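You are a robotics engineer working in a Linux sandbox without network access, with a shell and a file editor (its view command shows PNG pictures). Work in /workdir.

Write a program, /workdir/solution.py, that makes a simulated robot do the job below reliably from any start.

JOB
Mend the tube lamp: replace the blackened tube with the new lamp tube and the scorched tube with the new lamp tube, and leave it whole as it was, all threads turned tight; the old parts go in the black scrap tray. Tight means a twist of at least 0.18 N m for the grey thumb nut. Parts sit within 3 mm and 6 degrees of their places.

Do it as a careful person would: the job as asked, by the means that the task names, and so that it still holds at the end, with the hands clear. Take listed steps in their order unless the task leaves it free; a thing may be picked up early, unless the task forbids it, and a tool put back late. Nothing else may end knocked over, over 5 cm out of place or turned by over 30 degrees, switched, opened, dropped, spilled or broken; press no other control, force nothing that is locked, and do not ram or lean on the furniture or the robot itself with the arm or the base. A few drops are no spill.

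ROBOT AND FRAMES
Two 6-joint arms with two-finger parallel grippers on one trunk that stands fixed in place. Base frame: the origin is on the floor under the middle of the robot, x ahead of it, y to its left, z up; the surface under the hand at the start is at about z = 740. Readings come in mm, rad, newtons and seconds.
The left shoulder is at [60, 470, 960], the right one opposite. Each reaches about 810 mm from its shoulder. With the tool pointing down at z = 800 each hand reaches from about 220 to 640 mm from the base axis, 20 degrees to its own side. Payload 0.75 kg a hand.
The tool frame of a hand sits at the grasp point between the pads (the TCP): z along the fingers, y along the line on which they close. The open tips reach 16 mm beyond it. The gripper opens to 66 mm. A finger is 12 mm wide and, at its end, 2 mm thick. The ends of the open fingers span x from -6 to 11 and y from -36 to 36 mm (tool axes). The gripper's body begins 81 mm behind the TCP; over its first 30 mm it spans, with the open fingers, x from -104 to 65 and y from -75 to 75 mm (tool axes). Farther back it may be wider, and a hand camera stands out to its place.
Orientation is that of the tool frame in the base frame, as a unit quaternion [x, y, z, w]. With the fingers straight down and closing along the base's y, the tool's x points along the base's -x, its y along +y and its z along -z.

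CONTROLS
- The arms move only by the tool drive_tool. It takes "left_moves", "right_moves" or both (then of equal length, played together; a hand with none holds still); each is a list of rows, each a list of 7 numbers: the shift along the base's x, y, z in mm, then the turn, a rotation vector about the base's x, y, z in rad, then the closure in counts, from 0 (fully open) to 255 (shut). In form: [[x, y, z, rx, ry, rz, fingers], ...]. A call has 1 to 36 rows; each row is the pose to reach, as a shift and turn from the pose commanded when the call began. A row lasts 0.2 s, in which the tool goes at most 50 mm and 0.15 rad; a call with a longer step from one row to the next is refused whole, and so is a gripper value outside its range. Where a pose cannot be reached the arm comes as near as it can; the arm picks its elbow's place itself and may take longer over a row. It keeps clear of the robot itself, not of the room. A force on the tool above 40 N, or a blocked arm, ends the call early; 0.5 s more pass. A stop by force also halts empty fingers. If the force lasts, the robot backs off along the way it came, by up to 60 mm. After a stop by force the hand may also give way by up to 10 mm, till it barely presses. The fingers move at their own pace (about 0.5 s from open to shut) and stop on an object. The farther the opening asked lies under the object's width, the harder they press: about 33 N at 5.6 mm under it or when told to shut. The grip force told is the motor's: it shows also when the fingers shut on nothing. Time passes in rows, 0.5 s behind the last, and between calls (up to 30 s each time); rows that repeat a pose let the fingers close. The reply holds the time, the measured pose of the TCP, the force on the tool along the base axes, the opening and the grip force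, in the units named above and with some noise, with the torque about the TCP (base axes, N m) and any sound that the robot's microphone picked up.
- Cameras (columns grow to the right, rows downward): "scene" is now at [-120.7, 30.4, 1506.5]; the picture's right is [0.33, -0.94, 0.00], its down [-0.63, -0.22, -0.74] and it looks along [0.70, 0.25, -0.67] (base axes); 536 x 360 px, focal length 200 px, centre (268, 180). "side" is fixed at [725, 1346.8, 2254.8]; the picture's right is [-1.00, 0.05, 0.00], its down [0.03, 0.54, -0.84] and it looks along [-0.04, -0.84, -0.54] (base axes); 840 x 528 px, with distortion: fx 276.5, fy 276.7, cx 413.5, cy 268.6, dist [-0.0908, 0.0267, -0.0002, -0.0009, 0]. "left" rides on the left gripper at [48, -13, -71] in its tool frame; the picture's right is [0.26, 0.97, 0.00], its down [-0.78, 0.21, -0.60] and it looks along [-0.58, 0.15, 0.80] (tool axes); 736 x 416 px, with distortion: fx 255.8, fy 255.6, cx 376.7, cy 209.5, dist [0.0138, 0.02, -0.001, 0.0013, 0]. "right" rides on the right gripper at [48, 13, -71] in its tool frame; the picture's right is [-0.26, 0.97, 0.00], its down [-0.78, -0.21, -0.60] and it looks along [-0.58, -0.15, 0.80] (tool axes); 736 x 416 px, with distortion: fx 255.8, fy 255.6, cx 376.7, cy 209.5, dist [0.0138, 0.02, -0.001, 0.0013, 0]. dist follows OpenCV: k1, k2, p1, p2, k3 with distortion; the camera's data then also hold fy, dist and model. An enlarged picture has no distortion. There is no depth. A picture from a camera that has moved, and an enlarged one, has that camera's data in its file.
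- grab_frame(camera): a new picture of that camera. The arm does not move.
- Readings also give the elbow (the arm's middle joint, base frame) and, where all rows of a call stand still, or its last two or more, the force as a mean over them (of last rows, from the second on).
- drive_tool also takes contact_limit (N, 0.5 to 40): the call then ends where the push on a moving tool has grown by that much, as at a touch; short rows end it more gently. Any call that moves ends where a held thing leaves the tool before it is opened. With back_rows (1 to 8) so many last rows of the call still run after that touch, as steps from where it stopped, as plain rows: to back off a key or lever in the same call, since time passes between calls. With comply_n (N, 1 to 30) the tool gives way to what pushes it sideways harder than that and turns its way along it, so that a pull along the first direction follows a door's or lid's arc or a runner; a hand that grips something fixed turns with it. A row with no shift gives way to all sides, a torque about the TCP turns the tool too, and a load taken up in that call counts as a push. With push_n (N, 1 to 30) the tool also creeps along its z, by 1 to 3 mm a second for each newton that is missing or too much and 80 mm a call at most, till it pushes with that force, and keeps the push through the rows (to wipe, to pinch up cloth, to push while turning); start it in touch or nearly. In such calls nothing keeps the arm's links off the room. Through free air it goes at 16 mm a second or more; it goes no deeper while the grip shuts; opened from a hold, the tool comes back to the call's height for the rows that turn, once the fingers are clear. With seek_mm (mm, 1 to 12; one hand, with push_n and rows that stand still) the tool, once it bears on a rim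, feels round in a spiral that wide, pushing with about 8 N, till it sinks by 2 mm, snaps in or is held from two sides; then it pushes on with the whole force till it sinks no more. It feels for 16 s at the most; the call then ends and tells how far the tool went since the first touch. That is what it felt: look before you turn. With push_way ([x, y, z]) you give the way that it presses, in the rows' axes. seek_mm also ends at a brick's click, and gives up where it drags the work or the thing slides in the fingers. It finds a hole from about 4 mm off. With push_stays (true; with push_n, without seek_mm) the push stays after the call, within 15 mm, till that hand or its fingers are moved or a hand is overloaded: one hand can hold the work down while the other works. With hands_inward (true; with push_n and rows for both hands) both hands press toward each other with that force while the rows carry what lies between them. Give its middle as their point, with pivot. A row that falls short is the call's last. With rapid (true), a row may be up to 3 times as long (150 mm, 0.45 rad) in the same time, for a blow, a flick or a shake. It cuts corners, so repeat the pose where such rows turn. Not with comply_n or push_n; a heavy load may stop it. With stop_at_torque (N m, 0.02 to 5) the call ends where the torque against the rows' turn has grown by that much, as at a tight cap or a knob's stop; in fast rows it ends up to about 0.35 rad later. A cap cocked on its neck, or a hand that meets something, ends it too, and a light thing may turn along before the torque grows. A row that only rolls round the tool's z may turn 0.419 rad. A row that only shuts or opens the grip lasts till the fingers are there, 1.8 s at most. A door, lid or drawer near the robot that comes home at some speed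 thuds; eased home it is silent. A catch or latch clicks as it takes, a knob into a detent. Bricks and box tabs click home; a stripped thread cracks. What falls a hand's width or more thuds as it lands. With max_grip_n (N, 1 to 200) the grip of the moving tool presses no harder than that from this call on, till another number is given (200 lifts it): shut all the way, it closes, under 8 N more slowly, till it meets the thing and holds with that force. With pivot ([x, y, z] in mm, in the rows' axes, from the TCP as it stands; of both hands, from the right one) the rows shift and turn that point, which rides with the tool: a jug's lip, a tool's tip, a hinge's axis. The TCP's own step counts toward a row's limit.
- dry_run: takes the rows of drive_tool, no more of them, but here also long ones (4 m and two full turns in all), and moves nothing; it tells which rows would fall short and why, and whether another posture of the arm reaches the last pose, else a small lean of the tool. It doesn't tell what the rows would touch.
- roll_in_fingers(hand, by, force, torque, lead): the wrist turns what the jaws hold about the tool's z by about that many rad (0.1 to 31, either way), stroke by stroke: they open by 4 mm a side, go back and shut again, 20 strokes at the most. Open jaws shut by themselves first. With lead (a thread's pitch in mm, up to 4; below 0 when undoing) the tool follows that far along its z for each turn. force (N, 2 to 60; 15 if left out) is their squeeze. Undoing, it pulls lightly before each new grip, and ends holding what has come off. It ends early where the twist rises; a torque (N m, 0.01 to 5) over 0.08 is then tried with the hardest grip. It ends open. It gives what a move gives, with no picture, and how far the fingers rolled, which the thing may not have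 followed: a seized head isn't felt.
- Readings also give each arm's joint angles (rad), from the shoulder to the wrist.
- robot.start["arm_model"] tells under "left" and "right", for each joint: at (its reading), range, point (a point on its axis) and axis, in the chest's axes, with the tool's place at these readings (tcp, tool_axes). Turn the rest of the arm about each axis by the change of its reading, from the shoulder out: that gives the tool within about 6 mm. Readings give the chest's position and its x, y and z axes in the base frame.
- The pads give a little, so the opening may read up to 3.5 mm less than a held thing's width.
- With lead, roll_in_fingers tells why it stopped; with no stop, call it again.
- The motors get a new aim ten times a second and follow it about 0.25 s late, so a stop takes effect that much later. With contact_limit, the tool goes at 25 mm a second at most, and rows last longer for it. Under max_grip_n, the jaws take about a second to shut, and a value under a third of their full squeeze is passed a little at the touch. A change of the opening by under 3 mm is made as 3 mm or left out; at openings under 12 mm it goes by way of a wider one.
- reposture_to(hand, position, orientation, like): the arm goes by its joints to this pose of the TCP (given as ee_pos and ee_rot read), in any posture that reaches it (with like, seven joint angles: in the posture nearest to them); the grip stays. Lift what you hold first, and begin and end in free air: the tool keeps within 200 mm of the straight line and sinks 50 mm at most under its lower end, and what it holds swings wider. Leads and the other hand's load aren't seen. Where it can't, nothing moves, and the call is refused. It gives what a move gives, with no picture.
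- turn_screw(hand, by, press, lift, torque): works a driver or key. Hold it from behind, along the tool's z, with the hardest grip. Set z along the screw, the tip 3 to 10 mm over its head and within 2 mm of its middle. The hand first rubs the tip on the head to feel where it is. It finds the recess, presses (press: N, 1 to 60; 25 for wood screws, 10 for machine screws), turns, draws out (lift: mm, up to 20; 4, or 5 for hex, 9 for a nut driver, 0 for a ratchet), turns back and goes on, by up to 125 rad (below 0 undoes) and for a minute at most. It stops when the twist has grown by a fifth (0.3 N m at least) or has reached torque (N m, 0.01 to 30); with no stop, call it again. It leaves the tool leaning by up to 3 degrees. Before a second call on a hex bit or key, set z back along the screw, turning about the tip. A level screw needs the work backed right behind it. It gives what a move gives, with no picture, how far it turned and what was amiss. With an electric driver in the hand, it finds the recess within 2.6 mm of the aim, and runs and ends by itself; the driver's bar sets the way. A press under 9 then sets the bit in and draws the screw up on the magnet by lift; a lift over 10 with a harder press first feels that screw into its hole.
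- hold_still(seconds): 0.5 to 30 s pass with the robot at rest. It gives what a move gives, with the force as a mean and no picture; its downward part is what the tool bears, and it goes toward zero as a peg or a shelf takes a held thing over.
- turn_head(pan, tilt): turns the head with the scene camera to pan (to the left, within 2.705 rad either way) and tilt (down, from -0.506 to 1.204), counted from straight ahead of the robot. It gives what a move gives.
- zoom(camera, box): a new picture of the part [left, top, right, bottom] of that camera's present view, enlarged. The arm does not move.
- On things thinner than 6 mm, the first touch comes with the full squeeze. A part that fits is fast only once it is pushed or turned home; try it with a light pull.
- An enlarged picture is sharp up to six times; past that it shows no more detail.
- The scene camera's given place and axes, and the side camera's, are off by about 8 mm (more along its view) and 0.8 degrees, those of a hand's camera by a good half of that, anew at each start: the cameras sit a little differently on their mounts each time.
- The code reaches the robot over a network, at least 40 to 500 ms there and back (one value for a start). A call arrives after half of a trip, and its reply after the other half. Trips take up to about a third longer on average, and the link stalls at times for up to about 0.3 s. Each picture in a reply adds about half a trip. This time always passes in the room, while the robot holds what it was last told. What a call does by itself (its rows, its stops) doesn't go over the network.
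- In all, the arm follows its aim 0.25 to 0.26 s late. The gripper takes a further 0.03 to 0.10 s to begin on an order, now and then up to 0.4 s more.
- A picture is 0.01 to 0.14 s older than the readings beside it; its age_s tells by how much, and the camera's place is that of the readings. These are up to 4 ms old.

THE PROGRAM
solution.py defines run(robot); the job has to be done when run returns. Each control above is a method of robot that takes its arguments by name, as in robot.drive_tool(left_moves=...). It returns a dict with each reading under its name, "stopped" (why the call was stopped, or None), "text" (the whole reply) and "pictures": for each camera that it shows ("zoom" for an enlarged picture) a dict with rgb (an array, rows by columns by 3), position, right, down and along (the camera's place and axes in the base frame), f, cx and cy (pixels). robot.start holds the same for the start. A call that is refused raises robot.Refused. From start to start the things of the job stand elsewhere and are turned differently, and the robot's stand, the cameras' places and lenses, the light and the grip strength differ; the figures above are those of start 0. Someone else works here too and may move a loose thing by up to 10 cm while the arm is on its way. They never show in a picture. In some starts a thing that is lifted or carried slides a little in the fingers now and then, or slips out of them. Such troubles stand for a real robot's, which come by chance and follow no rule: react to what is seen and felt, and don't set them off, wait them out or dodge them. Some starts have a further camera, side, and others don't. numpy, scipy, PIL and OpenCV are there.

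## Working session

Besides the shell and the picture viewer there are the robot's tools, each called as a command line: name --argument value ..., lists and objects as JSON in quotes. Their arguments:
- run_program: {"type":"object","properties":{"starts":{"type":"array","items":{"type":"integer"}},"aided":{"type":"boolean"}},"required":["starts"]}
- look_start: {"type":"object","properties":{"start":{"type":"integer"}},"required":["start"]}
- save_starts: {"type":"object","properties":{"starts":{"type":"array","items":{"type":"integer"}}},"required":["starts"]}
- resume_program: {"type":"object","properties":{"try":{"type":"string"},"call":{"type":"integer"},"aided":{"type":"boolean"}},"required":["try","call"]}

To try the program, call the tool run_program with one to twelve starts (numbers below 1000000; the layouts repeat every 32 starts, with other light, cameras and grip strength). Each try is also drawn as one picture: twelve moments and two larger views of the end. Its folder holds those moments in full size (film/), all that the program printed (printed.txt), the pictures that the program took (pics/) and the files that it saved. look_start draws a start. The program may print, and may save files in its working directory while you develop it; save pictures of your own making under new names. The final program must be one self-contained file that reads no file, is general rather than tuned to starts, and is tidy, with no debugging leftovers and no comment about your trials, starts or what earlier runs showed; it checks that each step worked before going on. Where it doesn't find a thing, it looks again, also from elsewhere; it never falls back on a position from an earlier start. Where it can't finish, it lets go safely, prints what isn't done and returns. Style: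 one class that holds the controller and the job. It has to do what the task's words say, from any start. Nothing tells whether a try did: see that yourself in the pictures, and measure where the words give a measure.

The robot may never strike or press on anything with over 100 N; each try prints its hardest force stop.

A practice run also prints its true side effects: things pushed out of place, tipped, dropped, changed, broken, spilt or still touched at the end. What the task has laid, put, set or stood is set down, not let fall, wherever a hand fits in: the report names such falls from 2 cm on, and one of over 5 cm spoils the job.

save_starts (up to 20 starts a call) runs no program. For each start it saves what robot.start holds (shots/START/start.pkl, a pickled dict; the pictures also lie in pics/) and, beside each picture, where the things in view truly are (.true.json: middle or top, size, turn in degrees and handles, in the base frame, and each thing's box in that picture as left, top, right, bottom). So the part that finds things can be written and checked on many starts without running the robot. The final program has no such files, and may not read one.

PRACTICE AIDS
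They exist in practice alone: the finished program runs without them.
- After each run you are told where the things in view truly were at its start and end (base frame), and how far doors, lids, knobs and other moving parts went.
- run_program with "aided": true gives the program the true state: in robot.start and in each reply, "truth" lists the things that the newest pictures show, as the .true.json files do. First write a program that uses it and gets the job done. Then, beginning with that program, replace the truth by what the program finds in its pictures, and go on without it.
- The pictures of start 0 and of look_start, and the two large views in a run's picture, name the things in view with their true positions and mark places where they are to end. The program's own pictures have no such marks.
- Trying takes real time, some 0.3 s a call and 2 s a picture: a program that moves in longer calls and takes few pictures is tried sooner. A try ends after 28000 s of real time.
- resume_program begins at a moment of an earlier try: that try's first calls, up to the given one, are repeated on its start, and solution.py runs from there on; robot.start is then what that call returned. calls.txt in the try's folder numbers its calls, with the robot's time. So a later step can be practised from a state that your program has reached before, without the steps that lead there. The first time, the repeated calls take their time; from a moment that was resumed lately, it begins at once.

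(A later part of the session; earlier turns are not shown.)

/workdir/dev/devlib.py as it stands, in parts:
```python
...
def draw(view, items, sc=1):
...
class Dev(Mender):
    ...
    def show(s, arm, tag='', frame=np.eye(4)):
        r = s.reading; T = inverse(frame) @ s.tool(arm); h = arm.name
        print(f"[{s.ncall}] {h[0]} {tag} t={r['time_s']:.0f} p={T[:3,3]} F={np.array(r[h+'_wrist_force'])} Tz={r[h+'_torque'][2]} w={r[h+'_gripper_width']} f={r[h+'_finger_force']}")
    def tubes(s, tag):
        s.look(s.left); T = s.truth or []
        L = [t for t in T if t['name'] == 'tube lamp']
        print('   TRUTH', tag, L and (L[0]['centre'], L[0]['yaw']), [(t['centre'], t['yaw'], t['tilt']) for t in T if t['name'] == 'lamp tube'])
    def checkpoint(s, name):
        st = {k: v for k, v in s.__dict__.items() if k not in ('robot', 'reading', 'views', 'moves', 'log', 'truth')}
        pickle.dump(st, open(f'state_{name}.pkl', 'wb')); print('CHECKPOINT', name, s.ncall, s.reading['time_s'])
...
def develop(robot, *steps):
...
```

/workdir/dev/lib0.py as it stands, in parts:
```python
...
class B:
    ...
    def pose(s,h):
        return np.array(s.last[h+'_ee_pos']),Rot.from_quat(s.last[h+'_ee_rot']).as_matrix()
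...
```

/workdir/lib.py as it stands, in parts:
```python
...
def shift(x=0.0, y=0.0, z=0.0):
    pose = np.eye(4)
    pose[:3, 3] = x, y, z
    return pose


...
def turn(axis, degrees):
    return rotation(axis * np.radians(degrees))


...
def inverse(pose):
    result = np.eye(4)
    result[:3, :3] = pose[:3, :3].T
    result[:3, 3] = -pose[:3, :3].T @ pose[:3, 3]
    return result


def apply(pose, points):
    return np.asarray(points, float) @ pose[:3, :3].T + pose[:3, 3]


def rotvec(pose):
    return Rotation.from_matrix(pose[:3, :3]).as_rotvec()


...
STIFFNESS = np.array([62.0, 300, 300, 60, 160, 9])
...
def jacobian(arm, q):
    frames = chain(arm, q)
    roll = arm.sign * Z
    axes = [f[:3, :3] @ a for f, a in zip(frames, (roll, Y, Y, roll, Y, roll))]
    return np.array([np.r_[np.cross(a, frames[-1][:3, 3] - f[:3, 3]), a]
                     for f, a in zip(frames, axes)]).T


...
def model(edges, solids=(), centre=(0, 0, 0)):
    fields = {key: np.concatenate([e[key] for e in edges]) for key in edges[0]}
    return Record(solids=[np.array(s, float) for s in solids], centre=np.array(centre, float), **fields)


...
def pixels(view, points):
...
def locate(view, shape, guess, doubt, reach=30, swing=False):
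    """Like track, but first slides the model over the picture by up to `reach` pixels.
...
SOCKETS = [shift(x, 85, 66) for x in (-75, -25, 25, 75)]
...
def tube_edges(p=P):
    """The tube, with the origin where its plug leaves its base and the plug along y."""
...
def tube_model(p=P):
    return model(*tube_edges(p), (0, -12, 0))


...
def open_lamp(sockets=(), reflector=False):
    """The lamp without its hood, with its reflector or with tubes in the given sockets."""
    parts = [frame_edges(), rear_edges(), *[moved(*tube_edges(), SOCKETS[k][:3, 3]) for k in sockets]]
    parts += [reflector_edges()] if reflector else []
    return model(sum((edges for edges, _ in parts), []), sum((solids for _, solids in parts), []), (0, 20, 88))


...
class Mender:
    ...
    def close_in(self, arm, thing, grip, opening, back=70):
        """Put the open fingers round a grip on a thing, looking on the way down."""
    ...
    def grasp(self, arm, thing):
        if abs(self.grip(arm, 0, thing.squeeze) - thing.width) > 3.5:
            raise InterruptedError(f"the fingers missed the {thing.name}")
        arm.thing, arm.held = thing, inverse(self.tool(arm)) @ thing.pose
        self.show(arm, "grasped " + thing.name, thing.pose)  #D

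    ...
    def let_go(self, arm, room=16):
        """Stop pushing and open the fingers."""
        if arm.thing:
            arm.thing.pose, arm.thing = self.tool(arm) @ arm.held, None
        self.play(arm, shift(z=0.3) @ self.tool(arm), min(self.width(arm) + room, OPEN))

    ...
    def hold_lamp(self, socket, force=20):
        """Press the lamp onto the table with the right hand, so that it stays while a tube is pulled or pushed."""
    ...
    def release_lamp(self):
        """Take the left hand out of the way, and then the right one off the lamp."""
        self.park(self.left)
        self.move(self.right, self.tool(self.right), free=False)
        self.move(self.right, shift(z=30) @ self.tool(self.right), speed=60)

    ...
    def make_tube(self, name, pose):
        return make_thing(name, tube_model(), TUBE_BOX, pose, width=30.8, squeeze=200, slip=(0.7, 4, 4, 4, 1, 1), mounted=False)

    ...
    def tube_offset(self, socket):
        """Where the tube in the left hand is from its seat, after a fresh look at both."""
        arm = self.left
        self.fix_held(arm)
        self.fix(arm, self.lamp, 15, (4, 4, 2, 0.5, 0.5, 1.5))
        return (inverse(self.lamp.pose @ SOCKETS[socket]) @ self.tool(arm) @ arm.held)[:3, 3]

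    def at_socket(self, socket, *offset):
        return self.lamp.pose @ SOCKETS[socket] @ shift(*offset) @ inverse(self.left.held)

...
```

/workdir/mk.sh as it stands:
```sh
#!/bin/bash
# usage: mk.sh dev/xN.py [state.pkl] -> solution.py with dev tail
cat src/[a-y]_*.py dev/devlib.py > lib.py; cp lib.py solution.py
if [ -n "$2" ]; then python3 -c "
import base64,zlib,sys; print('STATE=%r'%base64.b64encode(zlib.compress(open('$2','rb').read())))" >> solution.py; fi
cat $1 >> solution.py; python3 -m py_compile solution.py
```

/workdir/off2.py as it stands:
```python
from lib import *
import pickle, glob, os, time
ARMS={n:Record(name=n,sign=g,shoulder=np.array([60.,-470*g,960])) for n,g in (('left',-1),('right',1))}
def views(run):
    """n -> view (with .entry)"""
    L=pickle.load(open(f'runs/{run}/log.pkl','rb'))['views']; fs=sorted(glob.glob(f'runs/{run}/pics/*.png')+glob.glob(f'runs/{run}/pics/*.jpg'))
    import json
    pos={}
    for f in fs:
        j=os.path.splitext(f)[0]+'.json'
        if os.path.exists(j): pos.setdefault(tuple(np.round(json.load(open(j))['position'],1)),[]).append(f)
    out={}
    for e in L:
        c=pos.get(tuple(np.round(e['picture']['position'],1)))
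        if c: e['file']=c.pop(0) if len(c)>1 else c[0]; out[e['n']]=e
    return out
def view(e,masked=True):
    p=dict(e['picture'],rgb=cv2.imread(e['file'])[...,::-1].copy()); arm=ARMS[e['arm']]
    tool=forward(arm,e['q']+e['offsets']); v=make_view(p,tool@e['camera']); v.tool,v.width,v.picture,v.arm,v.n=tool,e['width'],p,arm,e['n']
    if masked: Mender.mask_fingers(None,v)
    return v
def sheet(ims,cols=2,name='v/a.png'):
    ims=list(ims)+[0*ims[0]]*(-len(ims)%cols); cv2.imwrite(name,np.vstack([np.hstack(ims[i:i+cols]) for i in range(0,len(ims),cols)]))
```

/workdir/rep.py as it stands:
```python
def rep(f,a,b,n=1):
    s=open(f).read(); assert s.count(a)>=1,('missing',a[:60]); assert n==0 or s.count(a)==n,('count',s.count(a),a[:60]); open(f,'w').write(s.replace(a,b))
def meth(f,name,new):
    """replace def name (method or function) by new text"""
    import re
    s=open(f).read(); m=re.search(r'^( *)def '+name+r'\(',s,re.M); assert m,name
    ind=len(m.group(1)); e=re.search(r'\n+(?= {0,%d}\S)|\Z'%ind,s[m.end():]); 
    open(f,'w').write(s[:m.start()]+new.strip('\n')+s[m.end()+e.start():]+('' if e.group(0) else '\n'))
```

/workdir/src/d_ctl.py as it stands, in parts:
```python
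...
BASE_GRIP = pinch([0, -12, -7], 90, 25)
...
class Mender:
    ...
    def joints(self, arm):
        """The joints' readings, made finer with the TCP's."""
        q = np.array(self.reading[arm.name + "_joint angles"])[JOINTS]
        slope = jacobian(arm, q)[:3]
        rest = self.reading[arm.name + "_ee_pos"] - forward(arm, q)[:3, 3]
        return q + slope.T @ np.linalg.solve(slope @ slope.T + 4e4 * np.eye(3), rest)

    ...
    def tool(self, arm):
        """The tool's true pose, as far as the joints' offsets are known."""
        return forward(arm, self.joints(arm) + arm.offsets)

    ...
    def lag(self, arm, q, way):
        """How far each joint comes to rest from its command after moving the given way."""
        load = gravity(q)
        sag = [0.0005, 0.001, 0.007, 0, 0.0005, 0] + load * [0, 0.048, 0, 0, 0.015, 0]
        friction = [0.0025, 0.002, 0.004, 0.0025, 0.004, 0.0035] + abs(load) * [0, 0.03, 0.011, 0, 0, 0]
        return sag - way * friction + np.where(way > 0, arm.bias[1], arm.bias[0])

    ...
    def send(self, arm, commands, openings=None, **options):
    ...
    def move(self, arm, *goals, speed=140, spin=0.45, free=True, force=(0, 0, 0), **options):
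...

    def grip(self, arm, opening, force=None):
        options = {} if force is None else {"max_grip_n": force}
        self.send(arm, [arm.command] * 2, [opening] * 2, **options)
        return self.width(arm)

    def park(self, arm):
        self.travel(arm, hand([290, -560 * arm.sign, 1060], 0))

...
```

resume_program --try "029_start6" --call 412 --aided true

```text
start 6: the program ran to its end; ended at 954 s after 33 calls; force stops 0; side effects: lamp tube2 is still touched; picture: runs/031_start6/film.png
truly, at the start (base frame, mm): tube lamp middle [410.0, 55.0, 799.0], turned -92.0 degrees; lamp hood middle [378.0, 56.0, 851.0], turned -92.0 degrees; lamp tube middle [425.0, 581.0, 762.0], turned -95.0 degrees; lamp tube middle [419.0, 523.0, 762.0], turned -95.0 degrees; grey thumb nut middle [381.0, 178.0, 855.0], turned -92.0 degrees; grey thumb nut middle [374.0, -66.0, 855.0], turned -92.0 degrees; black scrap tray top [454.0, -285.0, 744.0], turned -119.0 degrees; black scrap tray middle [454.0, -285.0, 755.0], turned -119.0 degrees; tube lamp leaflet middle [788.0, 173.0, 873.0], turned -80.0 degrees
truly, at the end (base frame, mm): tube lamp middle [412.0, 54.0, 799.0], turned -91.0 degrees; lamp reflector middle [377.0, 309.0, 784.0], turned -180.0 degrees; lamp hood middle [374.0, 311.0, 763.0], turned 180.0 degrees; lamp tube middle [401.0, 129.0, 803.0], turned -91.0 degrees; lamp tube middle [401.0, 80.0, 806.0], turned -91.0 degrees; lamp tube middle [398.0, 29.0, 806.0], turned -90.0 degrees; lamp tube middle [399.0, -20.0, 806.0], turned -91.0 degrees; grey thumb nut middle [305.0, -211.0, 747.0], turned -118.0 degrees; blackened tube middle [466.0, -264.0, 753.0], turned 61.0 degrees; scorched tube middle [445.0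, -304.0, 753.0], turned -119.0 degrees; black scrap tray top [454.0, -285.0, 744.0], turned -119.0 degrees; black scrap tray middle [454.0, -285.0, 755.0], turned -119.0 degrees; tube lamp leaflet middle [788.0, 173.0, 873.0], turned -80.0 degrees
```

```bash
cd /workdir; cut -c1-260 runs/031_start6/out.txt
```

```text
  [417] r fix lamp share 0.96 sup 346 sc 247 moved [-0.4  1.5  1.2] [-0.1 -0.2 -0.6]
holder 2 70.0 [-0.8 -0.2 -0.5] -0.9 45.0 0.4 1
  [419] r fix lamp share 0.82 sup 340 sc 213 moved [-0.3 -0.7 -3. ] [0.6 0.5 0.8]
[424] r holding t=919 p=[-1.3  0.9  0.5] F=[ 3.3  2.1 25.5] Tz=0.03 w=0.0 f=25.8
  [427] l fix lamp share 0.79 sup 205 sc 130 moved [-0.4  0.5  1.8] [-0.6 -0.4 -0.9]
  [429] l fix lamp share 0.78 sup 127 sc 76 moved [-0.8  0.2  0. ] [-0.2 -0.1  0. ]
  [431] l fix lamp share 0.81 sup 86 sc 51 moved [ 0.1 -0.2  0.2] [ 0.2 -0.1 -0.2]
[433] l closed in t=944 p=[ 0.8 -0.2  0.1] F=[-0.1 -0.1 -4. ] Tz=-0.06 w=43.7 f=0.0
   TRUTH before ([409.0, 52.0, 799.0], -90.0) [([396.0, 126.0, 803.0], -89.0, 93), ([398.0, 77.0, 806.0], -90.0, 90), ([393.0, 27.0, 800.0], -90.0, 94), ([397.0, -23.0, 806.0], -90.0, 90)]
[435] l grasped new tube t=945 p=[  0.4 -13.5  12.5] F=[ 6.7 -8.7  0.3] Tz=0.12 w=30.7 f=33.2
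  [436] l held new tube share 0.87 sup 41 sc 22 moved [ 0.6 -4.3 -1.1] [ 3.9 -0.1  1. ]
  [437] l fix lamp share 0.78 sup 87 sc 52 moved [ 0.4 -0.   0.1] [0.  0.3 0.2]
[ 0.3 -4.4 -0.3]
   TRUTH grasped ([409.0, 52.0, 799.0], -90.0) [([396.0, 126.0, 803.0], -89.0, 93), ([398.0, 77.0, 806.0], -90.0, 90), ([393.0, 26.0, 801.0], -89.0, 94), ([397.0, -23.0, 806.0], -90.0, 90)]
[('stopped', None), ('time_s', 948.4)]
[439] l push 6 [ 0.7 -0.6  0.1] [-0.2  0.2 -0.1] t=948 p=[25.6 76.1 79.5] F=[-15.   10.6   2.6] Tz=-0.09 w=30.7 f=33.3
   TRUTH  ([409.0, 52.0, 799.0], -90.0) [([396.0, 126.0, 803.0], -89.0, 93), ([398.0, 77.0, 806.0], -90.0, 90), ([396.0, 26.0, 806.0], -90.0, 90), ([397.0, -23.0, 806.0], -90.0, 90)]
[('stopped', None), ('time_s', 950.1)]
[441] l push 10 [ 0.8 -0.6 -0.1] [-0.1 -0.  -0.2] t=950 p=[25.7 76.1 79.3] F=[-5.  -9.2 -2.6] Tz=0.05 w=30.7 f=33.3
   TRUTH  ([409.0, 52.0, 799.0], -90.0) [([396.0, 126.0, 803.0], -89.0, 93), ([398.0, 77.0, 806.0], -90.0, 90), ([396.0, 27.0, 806.0], -90.0, 90), ([397.0, -23.0, 806.0], -90.0, 90)]
[('stopped', None), ('time_s', 951.7)]
[443] l push 14 [ 0.7 -0.5 -0.1] [-0.   0.  -0.3] t=952 p=[25.5 76.2 79.3] F=[-16.4  -2.7  -5.2] Tz=-0.04 w=30.7 f=33.2
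   TRUTH  ([409.0, 52.0, 799.0], -90.0) [([396.0, 126.0, 803.0], -89.0, 93), ([398.0, 77.0, 806.0], -90.0, 90), ([397.0, 27.0, 806.0], -90.0, 90), ([397.0, -23.0, 806.0], -90.0, 90)]
    <445> stopped in row 3 (left hand): the arm was blocked; the commanded pose is now the measured one
Traceback (most recent call last):
  File "solution.py", line 1797, in develop
    step(m) if callable(step) else (getattr(m, step)(), m.checkpoint(step))
    ~~~~^^^
  File "solution.py", line 1810, in seat
    m.move(arm,m.at_socket(socket,0,0,0),speed=15,free=False,force=force*lamp.pose[:3,1]); print([(k,v) for k,v in m.reading.items() if k[:4] not in ('left','righ','text','pict','trut','ches','head')])
    ~~~~~~^^^^^^^^^^^^^^^^^^^^^^^^^^^^^^^^^^^^^^^^^^^^^^^^^^^^^^^^^^^^^^^^^^^^^^^^^^^^^^^
  File "solution.py", line 827, in move
    self.send(arm, self.commands(arm, path[1:], force), **options)
    ~~~~~~~~~^^^^^^^^^^^^^^^^^^^^^^^^^^^^^^^^^^^^^^^^^^^^^^^^^^^^^
  File "solution.py", line 793, in send
    raise InterruptedError(f"the {arm.name} arm was stopped")
InterruptedError: the left arm was stopped
```

```bash
cd /workdir && grep -n "heard" runs/029_start6/out.txt; cat > t18.py <<'E'
from off2 import *
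ims=[]
for run,ns in (('029_start6',(309,320,322,376,385,413)),('028_start6',(301,308)),('031_start6',(427,429))):
  V=views(run)
  for n in ns:
    e=V[n]; v=view(e); pose=v.pose@e['items'][0][1]; out=[]; it=[]
    for k in range(4):
        f=max((locate(v,tube_model(),pose@SOCKETS[k]@turn(X,t),(1,3,1,3,0.5,1),6) for t in (0,4)),key=lambda f:f.score); T=inverse(pose@SOCKETS[k])@f.pose
        out.append('%.2f/%3.0f y%5.1f z%5.1f tilt%5.1f'%(f.share,f.support,T[1,3],T[2,3],np.degrees(rotvec(T))[0])); it.append((tube_model(),f.pose))
    print(run,n,' | '.join(out))
    if n in (309,320,413,427): ims.append(draw(v,it))
sheet(ims)
E
./py t18.py
```

```text
12:    <225> heard: pop
45:    <298> heard: snap
65:    <325> heard: pop
029_start6 309 0.75/ 21 y -0.7 z  0.1 tilt  0.1 | 0.85/ 41 y -1.2 z -0.2 tilt -0.1 | 0.76/ 69 y  1.1 z -0.1 tilt  3.0 | 0.95/101 y  0.2 z -0.1 tilt  0.5
029_start6 320 0.81/ 63 y -0.3 z  0.1 tilt -0.7 | 0.76/ 54 y -0.0 z  0.1 tilt -0.3 | 0.85/ 63 y  0.4 z -0.5 tilt -1.0 | 0.96/ 47 y -0.4 z  0.2 tilt -0.8
029_start6 322 0.80/ 47 y  0.2 z -0.2 tilt -0.1 | 0.94/ 48 y  0.3 z -0.2 tilt  0.6 | 0.88/ 59 y  0.3 z -0.3 tilt  0.3 | 0.89/ 25 y -0.2 z  0.2 tilt -0.5
029_start6 376 0.67/ 19 y -0.8 z -0.0 tilt -0.1 | 0.86/ 42 y -1.6 z -0.2 tilt  0.0 | 0.32/ 29 y  0.1 z -0.3 tilt  1.8 | 0.96/103 y  0.4 z -0.4 tilt  2.8
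029_start6 385 0.82/ 58 y -0.3 z  0.2 tilt -0.4 | 0.74/ 54 y -0.4 z  0.2 tilt -0.9 | 0.50/ 35 y -0.2 z  0.3 tilt  5.1 | 0.77/ 39 y -0.1 z -0.1 tilt -1.4
029_start6 413 1.00/ 11 y  0.2 z  0.0 tilt  0.0 | 0.92/130 y -0.1 z -0.0 tilt -0.8 | 0.74/ 69 y -4.4 z  0.0 tilt  3.3 | 1.00/ 61 y -0.0 z -0.1 tilt -0.1
028_start6 301 0.63/ 15 y  1.0 z -0.6 tilt -1.1 | 0.87/ 35 y  0.2 z -0.6 tilt -1.0 | 0.71/ 46 y  0.9 z -0.4 tilt -0.2 | 0.88/ 91 y  1.0 z -0.2 tilt  0.5
028_start6 308 0.77/ 57 y -0.4 z -0.3 tilt  0.6 | 0.77/ 43 y -0.5 z -0.4 tilt -0.6 | 0.70/ 29 y  0.4 z  0.0 tilt -0.0 | 0.63/ 17 y -0.3 z  0.3 tilt  0.8
031_start6 427 0.86/ 66 y -2.1 z  0.0 tilt  3.1 | 0.75/ 59 y -0.4 z  0.2 tilt -0.7 | 0.93/ 62 y -4.3 z -0.3 tilt  4.2 | 0.93/ 49 y -0.3 z  0.2 tilt -1.0
031_start6 429 0.72/ 44 y -1.8 z  0.0 tilt  2.7 | 0.73/ 37 y  0.1 z  0.1 tilt -0.1 | 0.78/ 45 y -1.7 z  0.3 tilt  3.6 | 0.89/ 25 y -0.1 z  0.2 tilt -0.6
```

View /workdir/v/a.png

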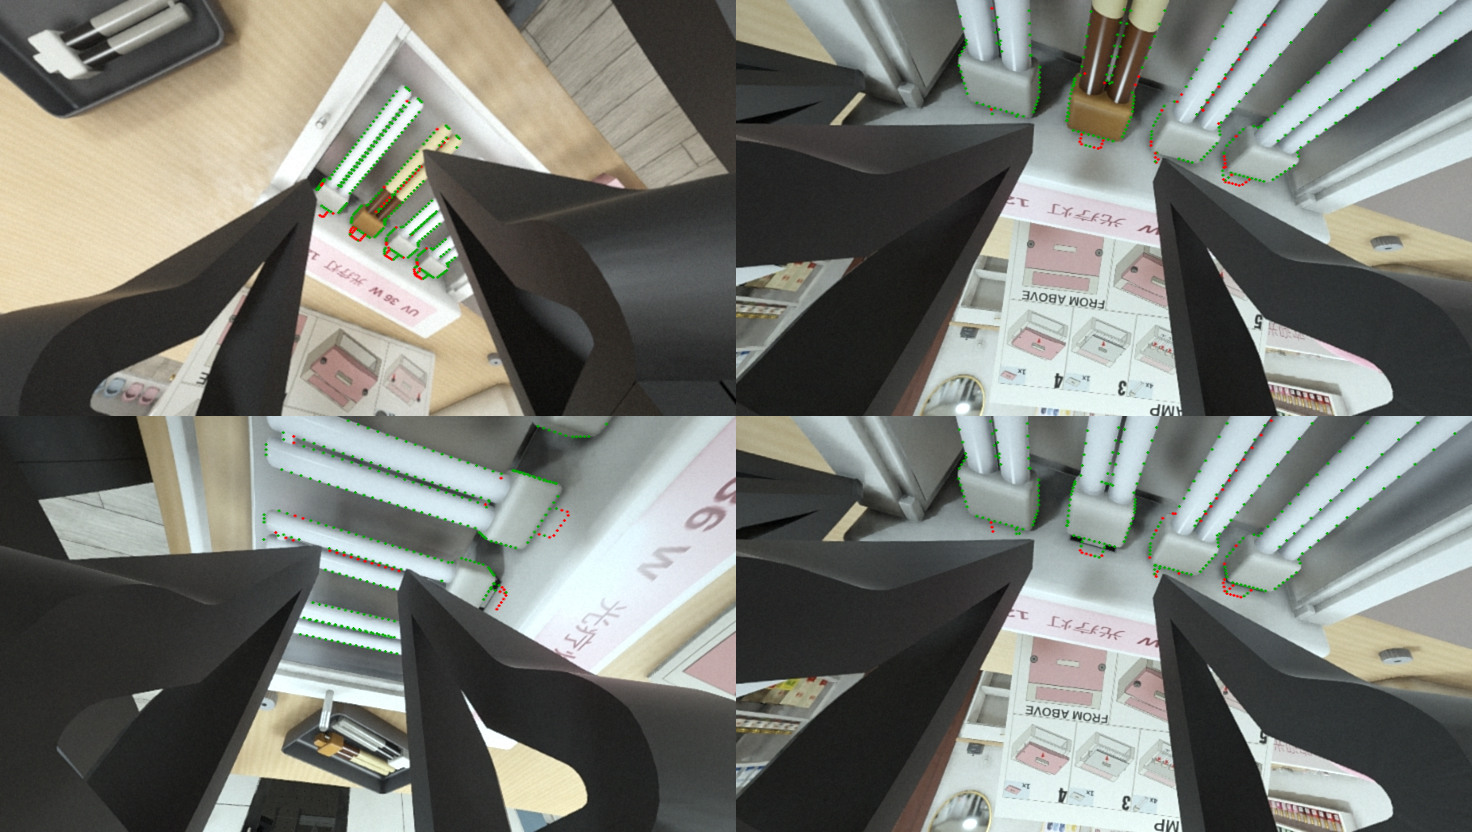

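```bash
cd /workdir
python3 - <<'E'
from rep import *
rep('src/d_ctl.py','''    def grip(self, arm, opening, force=None):''','''    def press(self, arm, point, forces):
        """Stay against something and push on it, at a point, with one force after the other."""
        q = self.joints(arm)
        slope, lever = jacobian(arm, q), point - self.tool(arm)[:3, 3]
        gives = (forces @ slope[:3] + np.cross(lever, forces) @ slope[3:]) / 1000 / STIFFNESS
        arm.give, arm.way = gives[-1], np.zeros(6)
        self.send(arm, list(q - self.lag(arm, q, arm.way) + gives))

    def grip(self, arm, opening, force=None):''')
E
cat > dev/x9.py <<'E'
def seat(m):
    m.ncall=414; arm,lamp=m.left,m.lamp
    for socket in (2,0):
        tube=m.make_tube('new tube',lamp.pose@SOCKETS[socket]); m.filled.discard(socket); lamp.shape=open_lamp(m.filled)
        m.hold_lamp(socket,25)
        m.close_in(arm,lamp,SOCKETS[socket]@BASE_GRIP,44)
        tube.pose=lamp.pose@SOCKETS[socket]; m.grasp(arm,tube); print(m.tube_offset(socket))
        m.move(arm,m.at_socket(socket,0,-1,0),speed=15,free=False,force=3*lamp.pose[:3,1])
        for force in (4,6,8,10,12,14,16):
            ph=np.arange(14)*np.pi/3; a=np.r_[4,8,8,8,8,8,8,7,6,5,4,3,0,0]
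            F=np.c_[a*np.cos(ph),force+0*ph,a*np.sin(ph)*.8]@lamp.pose[:3,:3].T
            try: m.press(arm,apply(m.tool(arm)@arm.held,[0,-12,0]),F)
            except InterruptedError as e: print(e); break
            T=inverse(lamp.pose@SOCKETS[socket])@m.tool(arm)@arm.held
            m.show(arm,f'push {force} {T[:3,3]} {np.degrees(rotvec(T))} give {arm.give*1000}',lamp.pose); snap='snap' in m.reading['text']
            if snap: print([(k,v) for k,v in m.reading.items() if k[:4] not in ('left','righ','text','pict','trut','ches','head')])
            m.tubes('')
            if snap: break
        m.press(arm,m.tool(arm)[:3,3],np.outer([force/2,3,1,1],lamp.pose[:3,1])); m.show(arm,'relaxed',lamp.pose); print(m.tube_offset(socket))
        m.let_go(arm,13); m.show(arm,'let go',lamp.pose); m.tubes('')
        m.filled.add(socket); lamp.shape=open_lamp(m.filled)
        m.move(arm,shift(z=60)@m.tool(arm),speed=50); m.tubes('up')
        m.release_lamp()
    m.park(m.right); m.checkpoint('seated')
def run(robot):
    develop(robot, seat, 'close_up', 'put_lamp_home')
E
./mk.sh dev/x9.py runs/029_start6/state_change_tubes.pkl
```

```text
(no output)
```

resume_program --try "029_start6" --call 412 --aided true

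```text
start 6: the program ran to its end; ended at 1003 s after 55 calls; force stops 0; side effects: none; picture: runs/032_start6/film.png
truly, at the start (base frame, mm): tube lamp middle [410.0, 55.0, 799.0], turned -92.0 degrees; lamp hood middle [378.0, 56.0, 851.0], turned -92.0 degrees; lamp tube middle [425.0, 581.0, 762.0], turned -95.0 degrees; lamp tube middle [419.0, 523.0, 762.0], turned -95.0 degrees; grey thumb nut middle [381.0, 178.0, 855.0], turned -92.0 degrees; grey thumb nut middle [374.0, -66.0, 855.0], turned -92.0 degrees; black scrap tray top [454.0, -285.0, 744.0], turned -119.0 degrees; black scrap tray middle [454.0, -285.0, 755.0], turned -119.0 degrees; tube lamp leaflet middle [788.0, 173.0, 873.0], turned -80.0 degrees
truly, at the end (base frame, mm): tube lamp middle [414.0, 55.0, 799.0], turned -91.0 degrees; lamp reflector middle [377.0, 309.0, 784.0], turned -180.0 degrees; lamp hood middle [374.0, 311.0, 763.0], turned 180.0 degrees; lamp tube middle [402.0, 130.0, 803.0], turned -90.0 degrees; lamp tube middle [403.0, 80.0, 806.0], turned -91.0 degrees; lamp tube middle [398.0, 30.0, 801.0], turned -90.0 degrees; lamp tube middle [401.0, -20.0, 806.0], turned -91.0 degrees; grey thumb nut middle [584.0, 459.0, 747.0], turned -68.0 degrees; grey thumb nut middle [305.0, -211.0, 747.0], turned -118.0 degrees; blackened tube middle [466.0, -264.0, 753.0], turned 61.0 degrees; scorched tube middle [445.0, -304.0, 753.0], turned -119.0 degrees; black scrap tray top [454.0, -285.0, 744.0], turned -119.0 degrees; blue tube tray middle [426.0, 552.0, 752.0], turned -95.0 degrees; black scrap tray middle [454.0, -285.0, 755.0], turned -119.0 degrees
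```

```bash
cd /workdir; cut -c1-230 runs/032_start6/out.txt | sed 's/\.0,/,/g; s/\.0\]/]/g'
```

```text
  [417] r fix lamp share 0.96 sup 345 sc 248 moved [-0.4  1.6  1.3] [-0.1 -0.1 -0.6]
holder 2 70.0 [-0.8 -0.2 -0.5] -0.9 45.0 0.4 1
  [419] r fix lamp share 0.81 sup 336 sc 210 moved [-0.3 -1.1 -2.9] [0.5 0.5 0.9]
[423] r holding t=918 p=[-0.8  1.5  0.6] F=[-1.3  0.1 28.1] Tz=-0.19 w=0.0 f=26.0
  [426] l fix lamp share 0.79 sup 205 sc 125 moved [-0.5  0.8  1.3] [-0.5 -0.4 -1. ]
  [428] l fix lamp share 0.84 sup 137 sc 84 moved [-1.1 -0.5  0.9] [-0.3 -0.1  0.1]
  [430] l fix lamp share 0.83 sup 94 sc 55 moved [ 0.5  0.6 -0.5] [ 0.3 -0.2 -0.2]
[430] l closed in t=937 p=[ 0.6  0.3 -0.2] F=[ 1.4 -1.6  1.9] Tz=0.08 w=43.7 f=0.1
[431] l grasped new tube t=942 p=[  0.  -14.4  11.4] F=[-1.1  0.7  2.6] Tz=-0.02 w=31.0 f=32.4
  [432] l held new tube share 0.80 sup 40 sc 22 moved [-0.3 -6.3  0.8] [ 6.6 -0.4 -0.3]
  [433] l fix lamp share 0.82 sup 88 sc 54 moved [-0.1 -1.6 -0. ] [-0.1 -0.2  0.7]
[ 0.6 -5.1  2.2]
[435] l push 4 [ 0.6 -1.8  3.3] [ 0.2 -0.2 -0. ] give [-28.5  -1.1  -2.3 -10.3  -2.5   0.1] t=948 p=[25.9 76.1 79.4] F=[-4.6 -1.6 -5. ] Tz=0.01 w=31.0 f=33.4
   TRUTH  ([409, 52, 799], -90.0) [([396, 126, 803], -89, 93), ([398, 77, 806], -90, 90), ([396, 27, 809], -90, 88), ([397, -23, 806], -90, 90)]
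[437] l push 6 [ 0.7 -1.2  3.1] [ 0.3 -0.3 -0. ] give [-42.7  -1.7  -3.4 -15.5  -3.7   0.1] t=952 p=[26.  76.8 79.2] F=[-1.9 -5.5 -2.2] Tz=-0.06 w=31.0 f=33.6
   TRUTH  ([409, 52, 799], -90.0) [([396, 126, 803], -89, 93), ([398, 77, 806], -90, 90), ([396, 27, 809], -90, 88), ([397, -23, 806], -90, 90)]
[439] l push 8 [ 0.8 -1.1  3.1] [ 0.3 -0.3 -0.1] give [-56.9  -2.3  -4.6 -20.6  -4.9   0.1] t=956 p=[26.1 76.9 79.1] F=[-3.9 -8.4 -2.2] Tz=0.0 w=31.0 f=32.7
   TRUTH  ([409, 52, 799], -90.0) [([396, 126, 803], -89, 93), ([398, 77, 806], -90, 90), ([396, 27, 809], -90, 88), ([397, -23, 806], -90, 90)]
[441] l push 10 [ 0.8 -0.9  3. ] [ 0.5 -0.3 -0.1] give [-71.2  -2.9  -5.7 -25.7  -6.2   0.1] t=959 p=[26.1 77.1 79. ] F=[-7.4 -6.4 -1.4] Tz=-0.01 w=31.0 f=33.0
   TRUTH  ([409, 52, 799], -90.0) [([396, 126, 803], -89, 93), ([398, 77, 806], -90, 90), ([397, 27, 808], -90, 88), ([397, -23, 806], -90, 90)]
[443] l push 12 [ 0.7 -0.4  2.9] [ 0.6 -0.3 -0.2] give [-85.4  -3.5  -6.9 -30.9  -7.4   0.2] t=963 p=[26.  77.5 79. ] F=[-13.5  -1.3  -1.4] Tz=-0.11 w=31.0 f=32.2
   TRUTH  ([409, 52, 799], -90.0) [([397, 127, 803], -90, 93), ([398, 78, 806], -90, 90), ([397, 28, 808], -90, 88), ([398, -22, 806], -90, 90)]
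    <445> stopped in row 6 (left hand): the arm was blocked; the commanded pose is now the measured one
the left arm was stopped
[446] l relaxed t=967 p=[24.1 79.1 79.3] F=[-3.5  3.8  2.7] Tz=-0.02 w=31.0 f=32.9
  [447] l held new tube share 0.78 sup 39 sc 23 moved [ 0.1  0.8 -1.9] [-2.8  0.1 -0.1]
  [448] l fix lamp share 0.62 sup 68 sc 32 moved [-2.1  1.9  0.5] [ 0.1  0.8 -0.9]
[0.3 0.5 0.5]
[449] l let go t=970 p=[25.6 77.5 80.4] F=[-0.6  0.9  0. ] Tz=0.01 w=43.9 f=0.1
   TRUTH  ([412, 55, 799], -92.0) [([401, 130, 803], -91, 93), ([402, 80, 806], -92, 90), ([397, 30, 801], -91, 94), ([399, -20, 806], -92, 90)]
   TRUTH up ([412, 55, 799], -92.0) [([401, 130, 803], -91, 93), ([402, 80, 806], -92, 90), ([397, 30, 801], -91, 94), ([399, -20, 806], -92, 90)]
  [460] r fix lamp share 0.76 sup 368 sc 216 moved [ 2.3  4.1 -0. ] [ 0.3 -0.2 -0.4]
holder 0 45.0 [-0.4  0.3 -0.9] -0.5 60.0 0.18 1
    <461> right hand out of reach, approached as far as the arm can: row 1 (row 1: the arm is stretched; short by 28.0 mm and 0.052 rad)
  [462] r fix lamp share 0.86 sup 413 sc 264 moved [-0.   0.1 -0.2] [-0.3 -0.1  0. ]
    <464> right hand out of reach, approached as far as the arm can: row 1 (row 1: the arm is stretched; short by 46.0 mm and 0.122 rad)
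    <465> right hand out of reach, approached as far as the arm can: row 1 (row 1: the arm is stretched; short by 44.0 mm and 0.105 rad)
Traceback (most recent call last):
  File "solution.py", line 1805, in develop
    step(m) if callable(step) else (getattr(m, step)(), m.checkpoint(step))
    ~~~~^^^
  File "solution.py", line 1814, in seat
    m.hold_lamp(socket,25)
    ~~~~~~~~~~~^^^^^^^^^^^
  File "solution.py", line 1338, in hold_lamp
    self.settle(arm, shift(z=8) @ lamp.pose @ grip, 1.2, 2)
    ~~~~~~~~~~~^^^^^^^^^^^^^^^^^^^^^^^^^^^^^^^^^^^^^^^^^^^^
  File "solution.py", line 839, in settle
    self.move(arm, goal, speed=30)
    ~~~~~~~~~^^^^^^^^^^^^^^^^^^^^^
  File "solution.py", line 827, in move
    self.send(arm, self.commands(arm, path[1:], force), **options)
    ~~~~~~~~~^^^^^^^^^^^^^^^^^^^^^^^^^^^^^^^^^^^^^^^^^^^^^^^^^^^^^
  File "solution.py", line 786, in send
    stopped = self.call("drive_tool", **{arm.name + "_moves": moves}, **options)["stopped"]
              ~~~~~~~~~^^^^^^^^^^^^^^^^^^^^^^^^^^^^^^^^^^^^^^^^^^^^^^^^^^^^^^^^^
  File "solution.py", line 712, in call
    self.reading = getattr(self.robot, control)(**arguments)
                   ~~~~~~~~~~~~~~~~~~~~~~~~~~~~^^^^^^^^^^^^^
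  File "solution.py", line 1760, in f
    r = getattr(robot, name)(**k)
Refused: row 4 steps farther than a row can; nothing moved
```

```bash
cd /workdir && cat > t19.py <<'E'
from off2 import *
ims=[]
base=model(*[x for x in (tube_edges()[0][:12]+tube_edges()[0][24:],tube_edges()[1])],(0,-12,0))
for run,k,ns in (('028_start6',0,(217,289,294)),('029_start6',0,(296,301)),('029_start6',2,(398,403)),('028_start7',0,(299,304)),('031_start6',2,(437,440,442,444)),('032_start6',2,(433,436,438,440,442,444,448))):
  V=views(run)
  for n in ns:
    e=V[n]; v=view(e); shape=open_lamp(set(range(4))-{k}-({2} if k==0 else {0}))
    fl=locate(v,shape,e['lamp'],(3,3,2,1,1,1),10); pose=fl.pose
    f=max((locate(v,base,pose@SOCKETS[k]@shift(y=y),(1,3,1,3,1,1),6) for y in (0,-4,-8)),key=lambda f:f.score); T=inverse(pose@SOCKETS[k])@f.pose
    print(run,n,'lamp %.2f tube %.2f'%(fl.share,f.share),T[:3,3],np.degrees(rotvec(T)))
    if (run[:3],n) in (('028',294),('029',403),('031',444),('032',442)):
        c=pixels(v,apply(pose@SOCKETS[k],[0,-8,5])).astype(int); im=cv2.cvtColor(v.picture['rgb'],cv2.COLOR_RGB2BGR)[max(c[1]-90,0):,max(c[0]-120,0):][:140,:240]; ims.append(cv2.resize(im,None,fx=3,fy=3,interpolation=cv2.INTER_CUBIC))
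sheet(ims)
E
./py t19.py
```

```text
028_start6 217 lamp 0.95 tube 0.98 [0.  0.1 0.1] [-0.1 -0.1 -0.2]
028_start6 289 lamp 0.80 tube 0.86 [ 0.6 -8.9 -0.1] [ 0.3 -0.2  0.3]
028_start6 294 lamp 0.96 tube 0.89 [0.1 0.2 0.4] [-0.1 -0.1 -0.2]
029_start6 296 lamp 0.93 tube 0.88 [-0.4 -9.1 -0.1] [ 0.3 -0.2 -0. ]
029_start6 301 lamp 0.96 tube 0.86 [ 0.  -0.1  0.4] [ 0.1 -0.  -0.1]
029_start6 398 lamp 0.86 tube 0.84 [ -0.4 -10.2   0.4] [ 0.2 -0.4 -0.3]
029_start6 403 lamp 0.86 tube 0.91 [ 0.2 -1.4  0.2] [-0.7 -0.2  0.1]
028_start7 299 lamp 0.94 tube 0.96 [ 1.  -7.6  0.5] [ 0.6 -0.3 -0.1]
028_start7 304 lamp 0.88 tube 0.98 [ 0.  -1.2  0.3] [-0.4 -0.1  0.4]
031_start6 437 lamp 0.90 tube 0.82 [ 0.2 -4.6 -0.3] [ 3.4 -0.2  1.2]
031_start6 440 lamp 0.78 tube 0.87 [ 0.2 -1.3  0. ] [-0.9 -0.1  0.3]
031_start6 442 lamp 0.77 tube 0.78 [ 0.  -1.3  0. ] [-0.7 -0.1  0.2]
031_start6 444 lamp 0.79 tube 0.78 [-0.3 -1.2 -0. ] [-0.7 -0.1  0.2]
032_start6 433 lamp 0.93 tube 0.89 [-0.1 -4.9 -0.4] [ 2.9 -0.1 -0.4]
032_start6 436 lamp 0.79 tube 0.87 [ 0.1 -0.9  0.2] [-3.3 -0.2 -0.4]
032_start6 438 lamp 0.80 tube 0.89 [ 0.1 -0.4  0.2] [-3.1 -0.  -0.3]
032_start6 440 lamp 0.74 tube 0.89 [ 0.1 -0.2  0.1] [-3.1 -0.  -0.3]
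032_start6 442 lamp 0.78 tube 0.84 [ 0.1 -0.2  0.1] [-2.9 -0.  -0.3]
032_start6 444 lamp 0.76 tube 0.89 [ 0.1 -0.1  0.1] [-2.8 -0.  -0.2]
032_start6 448 lamp 0.69 tube 0.92 [ 0.7 -0.3  0.1] [-2.7 -0.1 -0. ]
```

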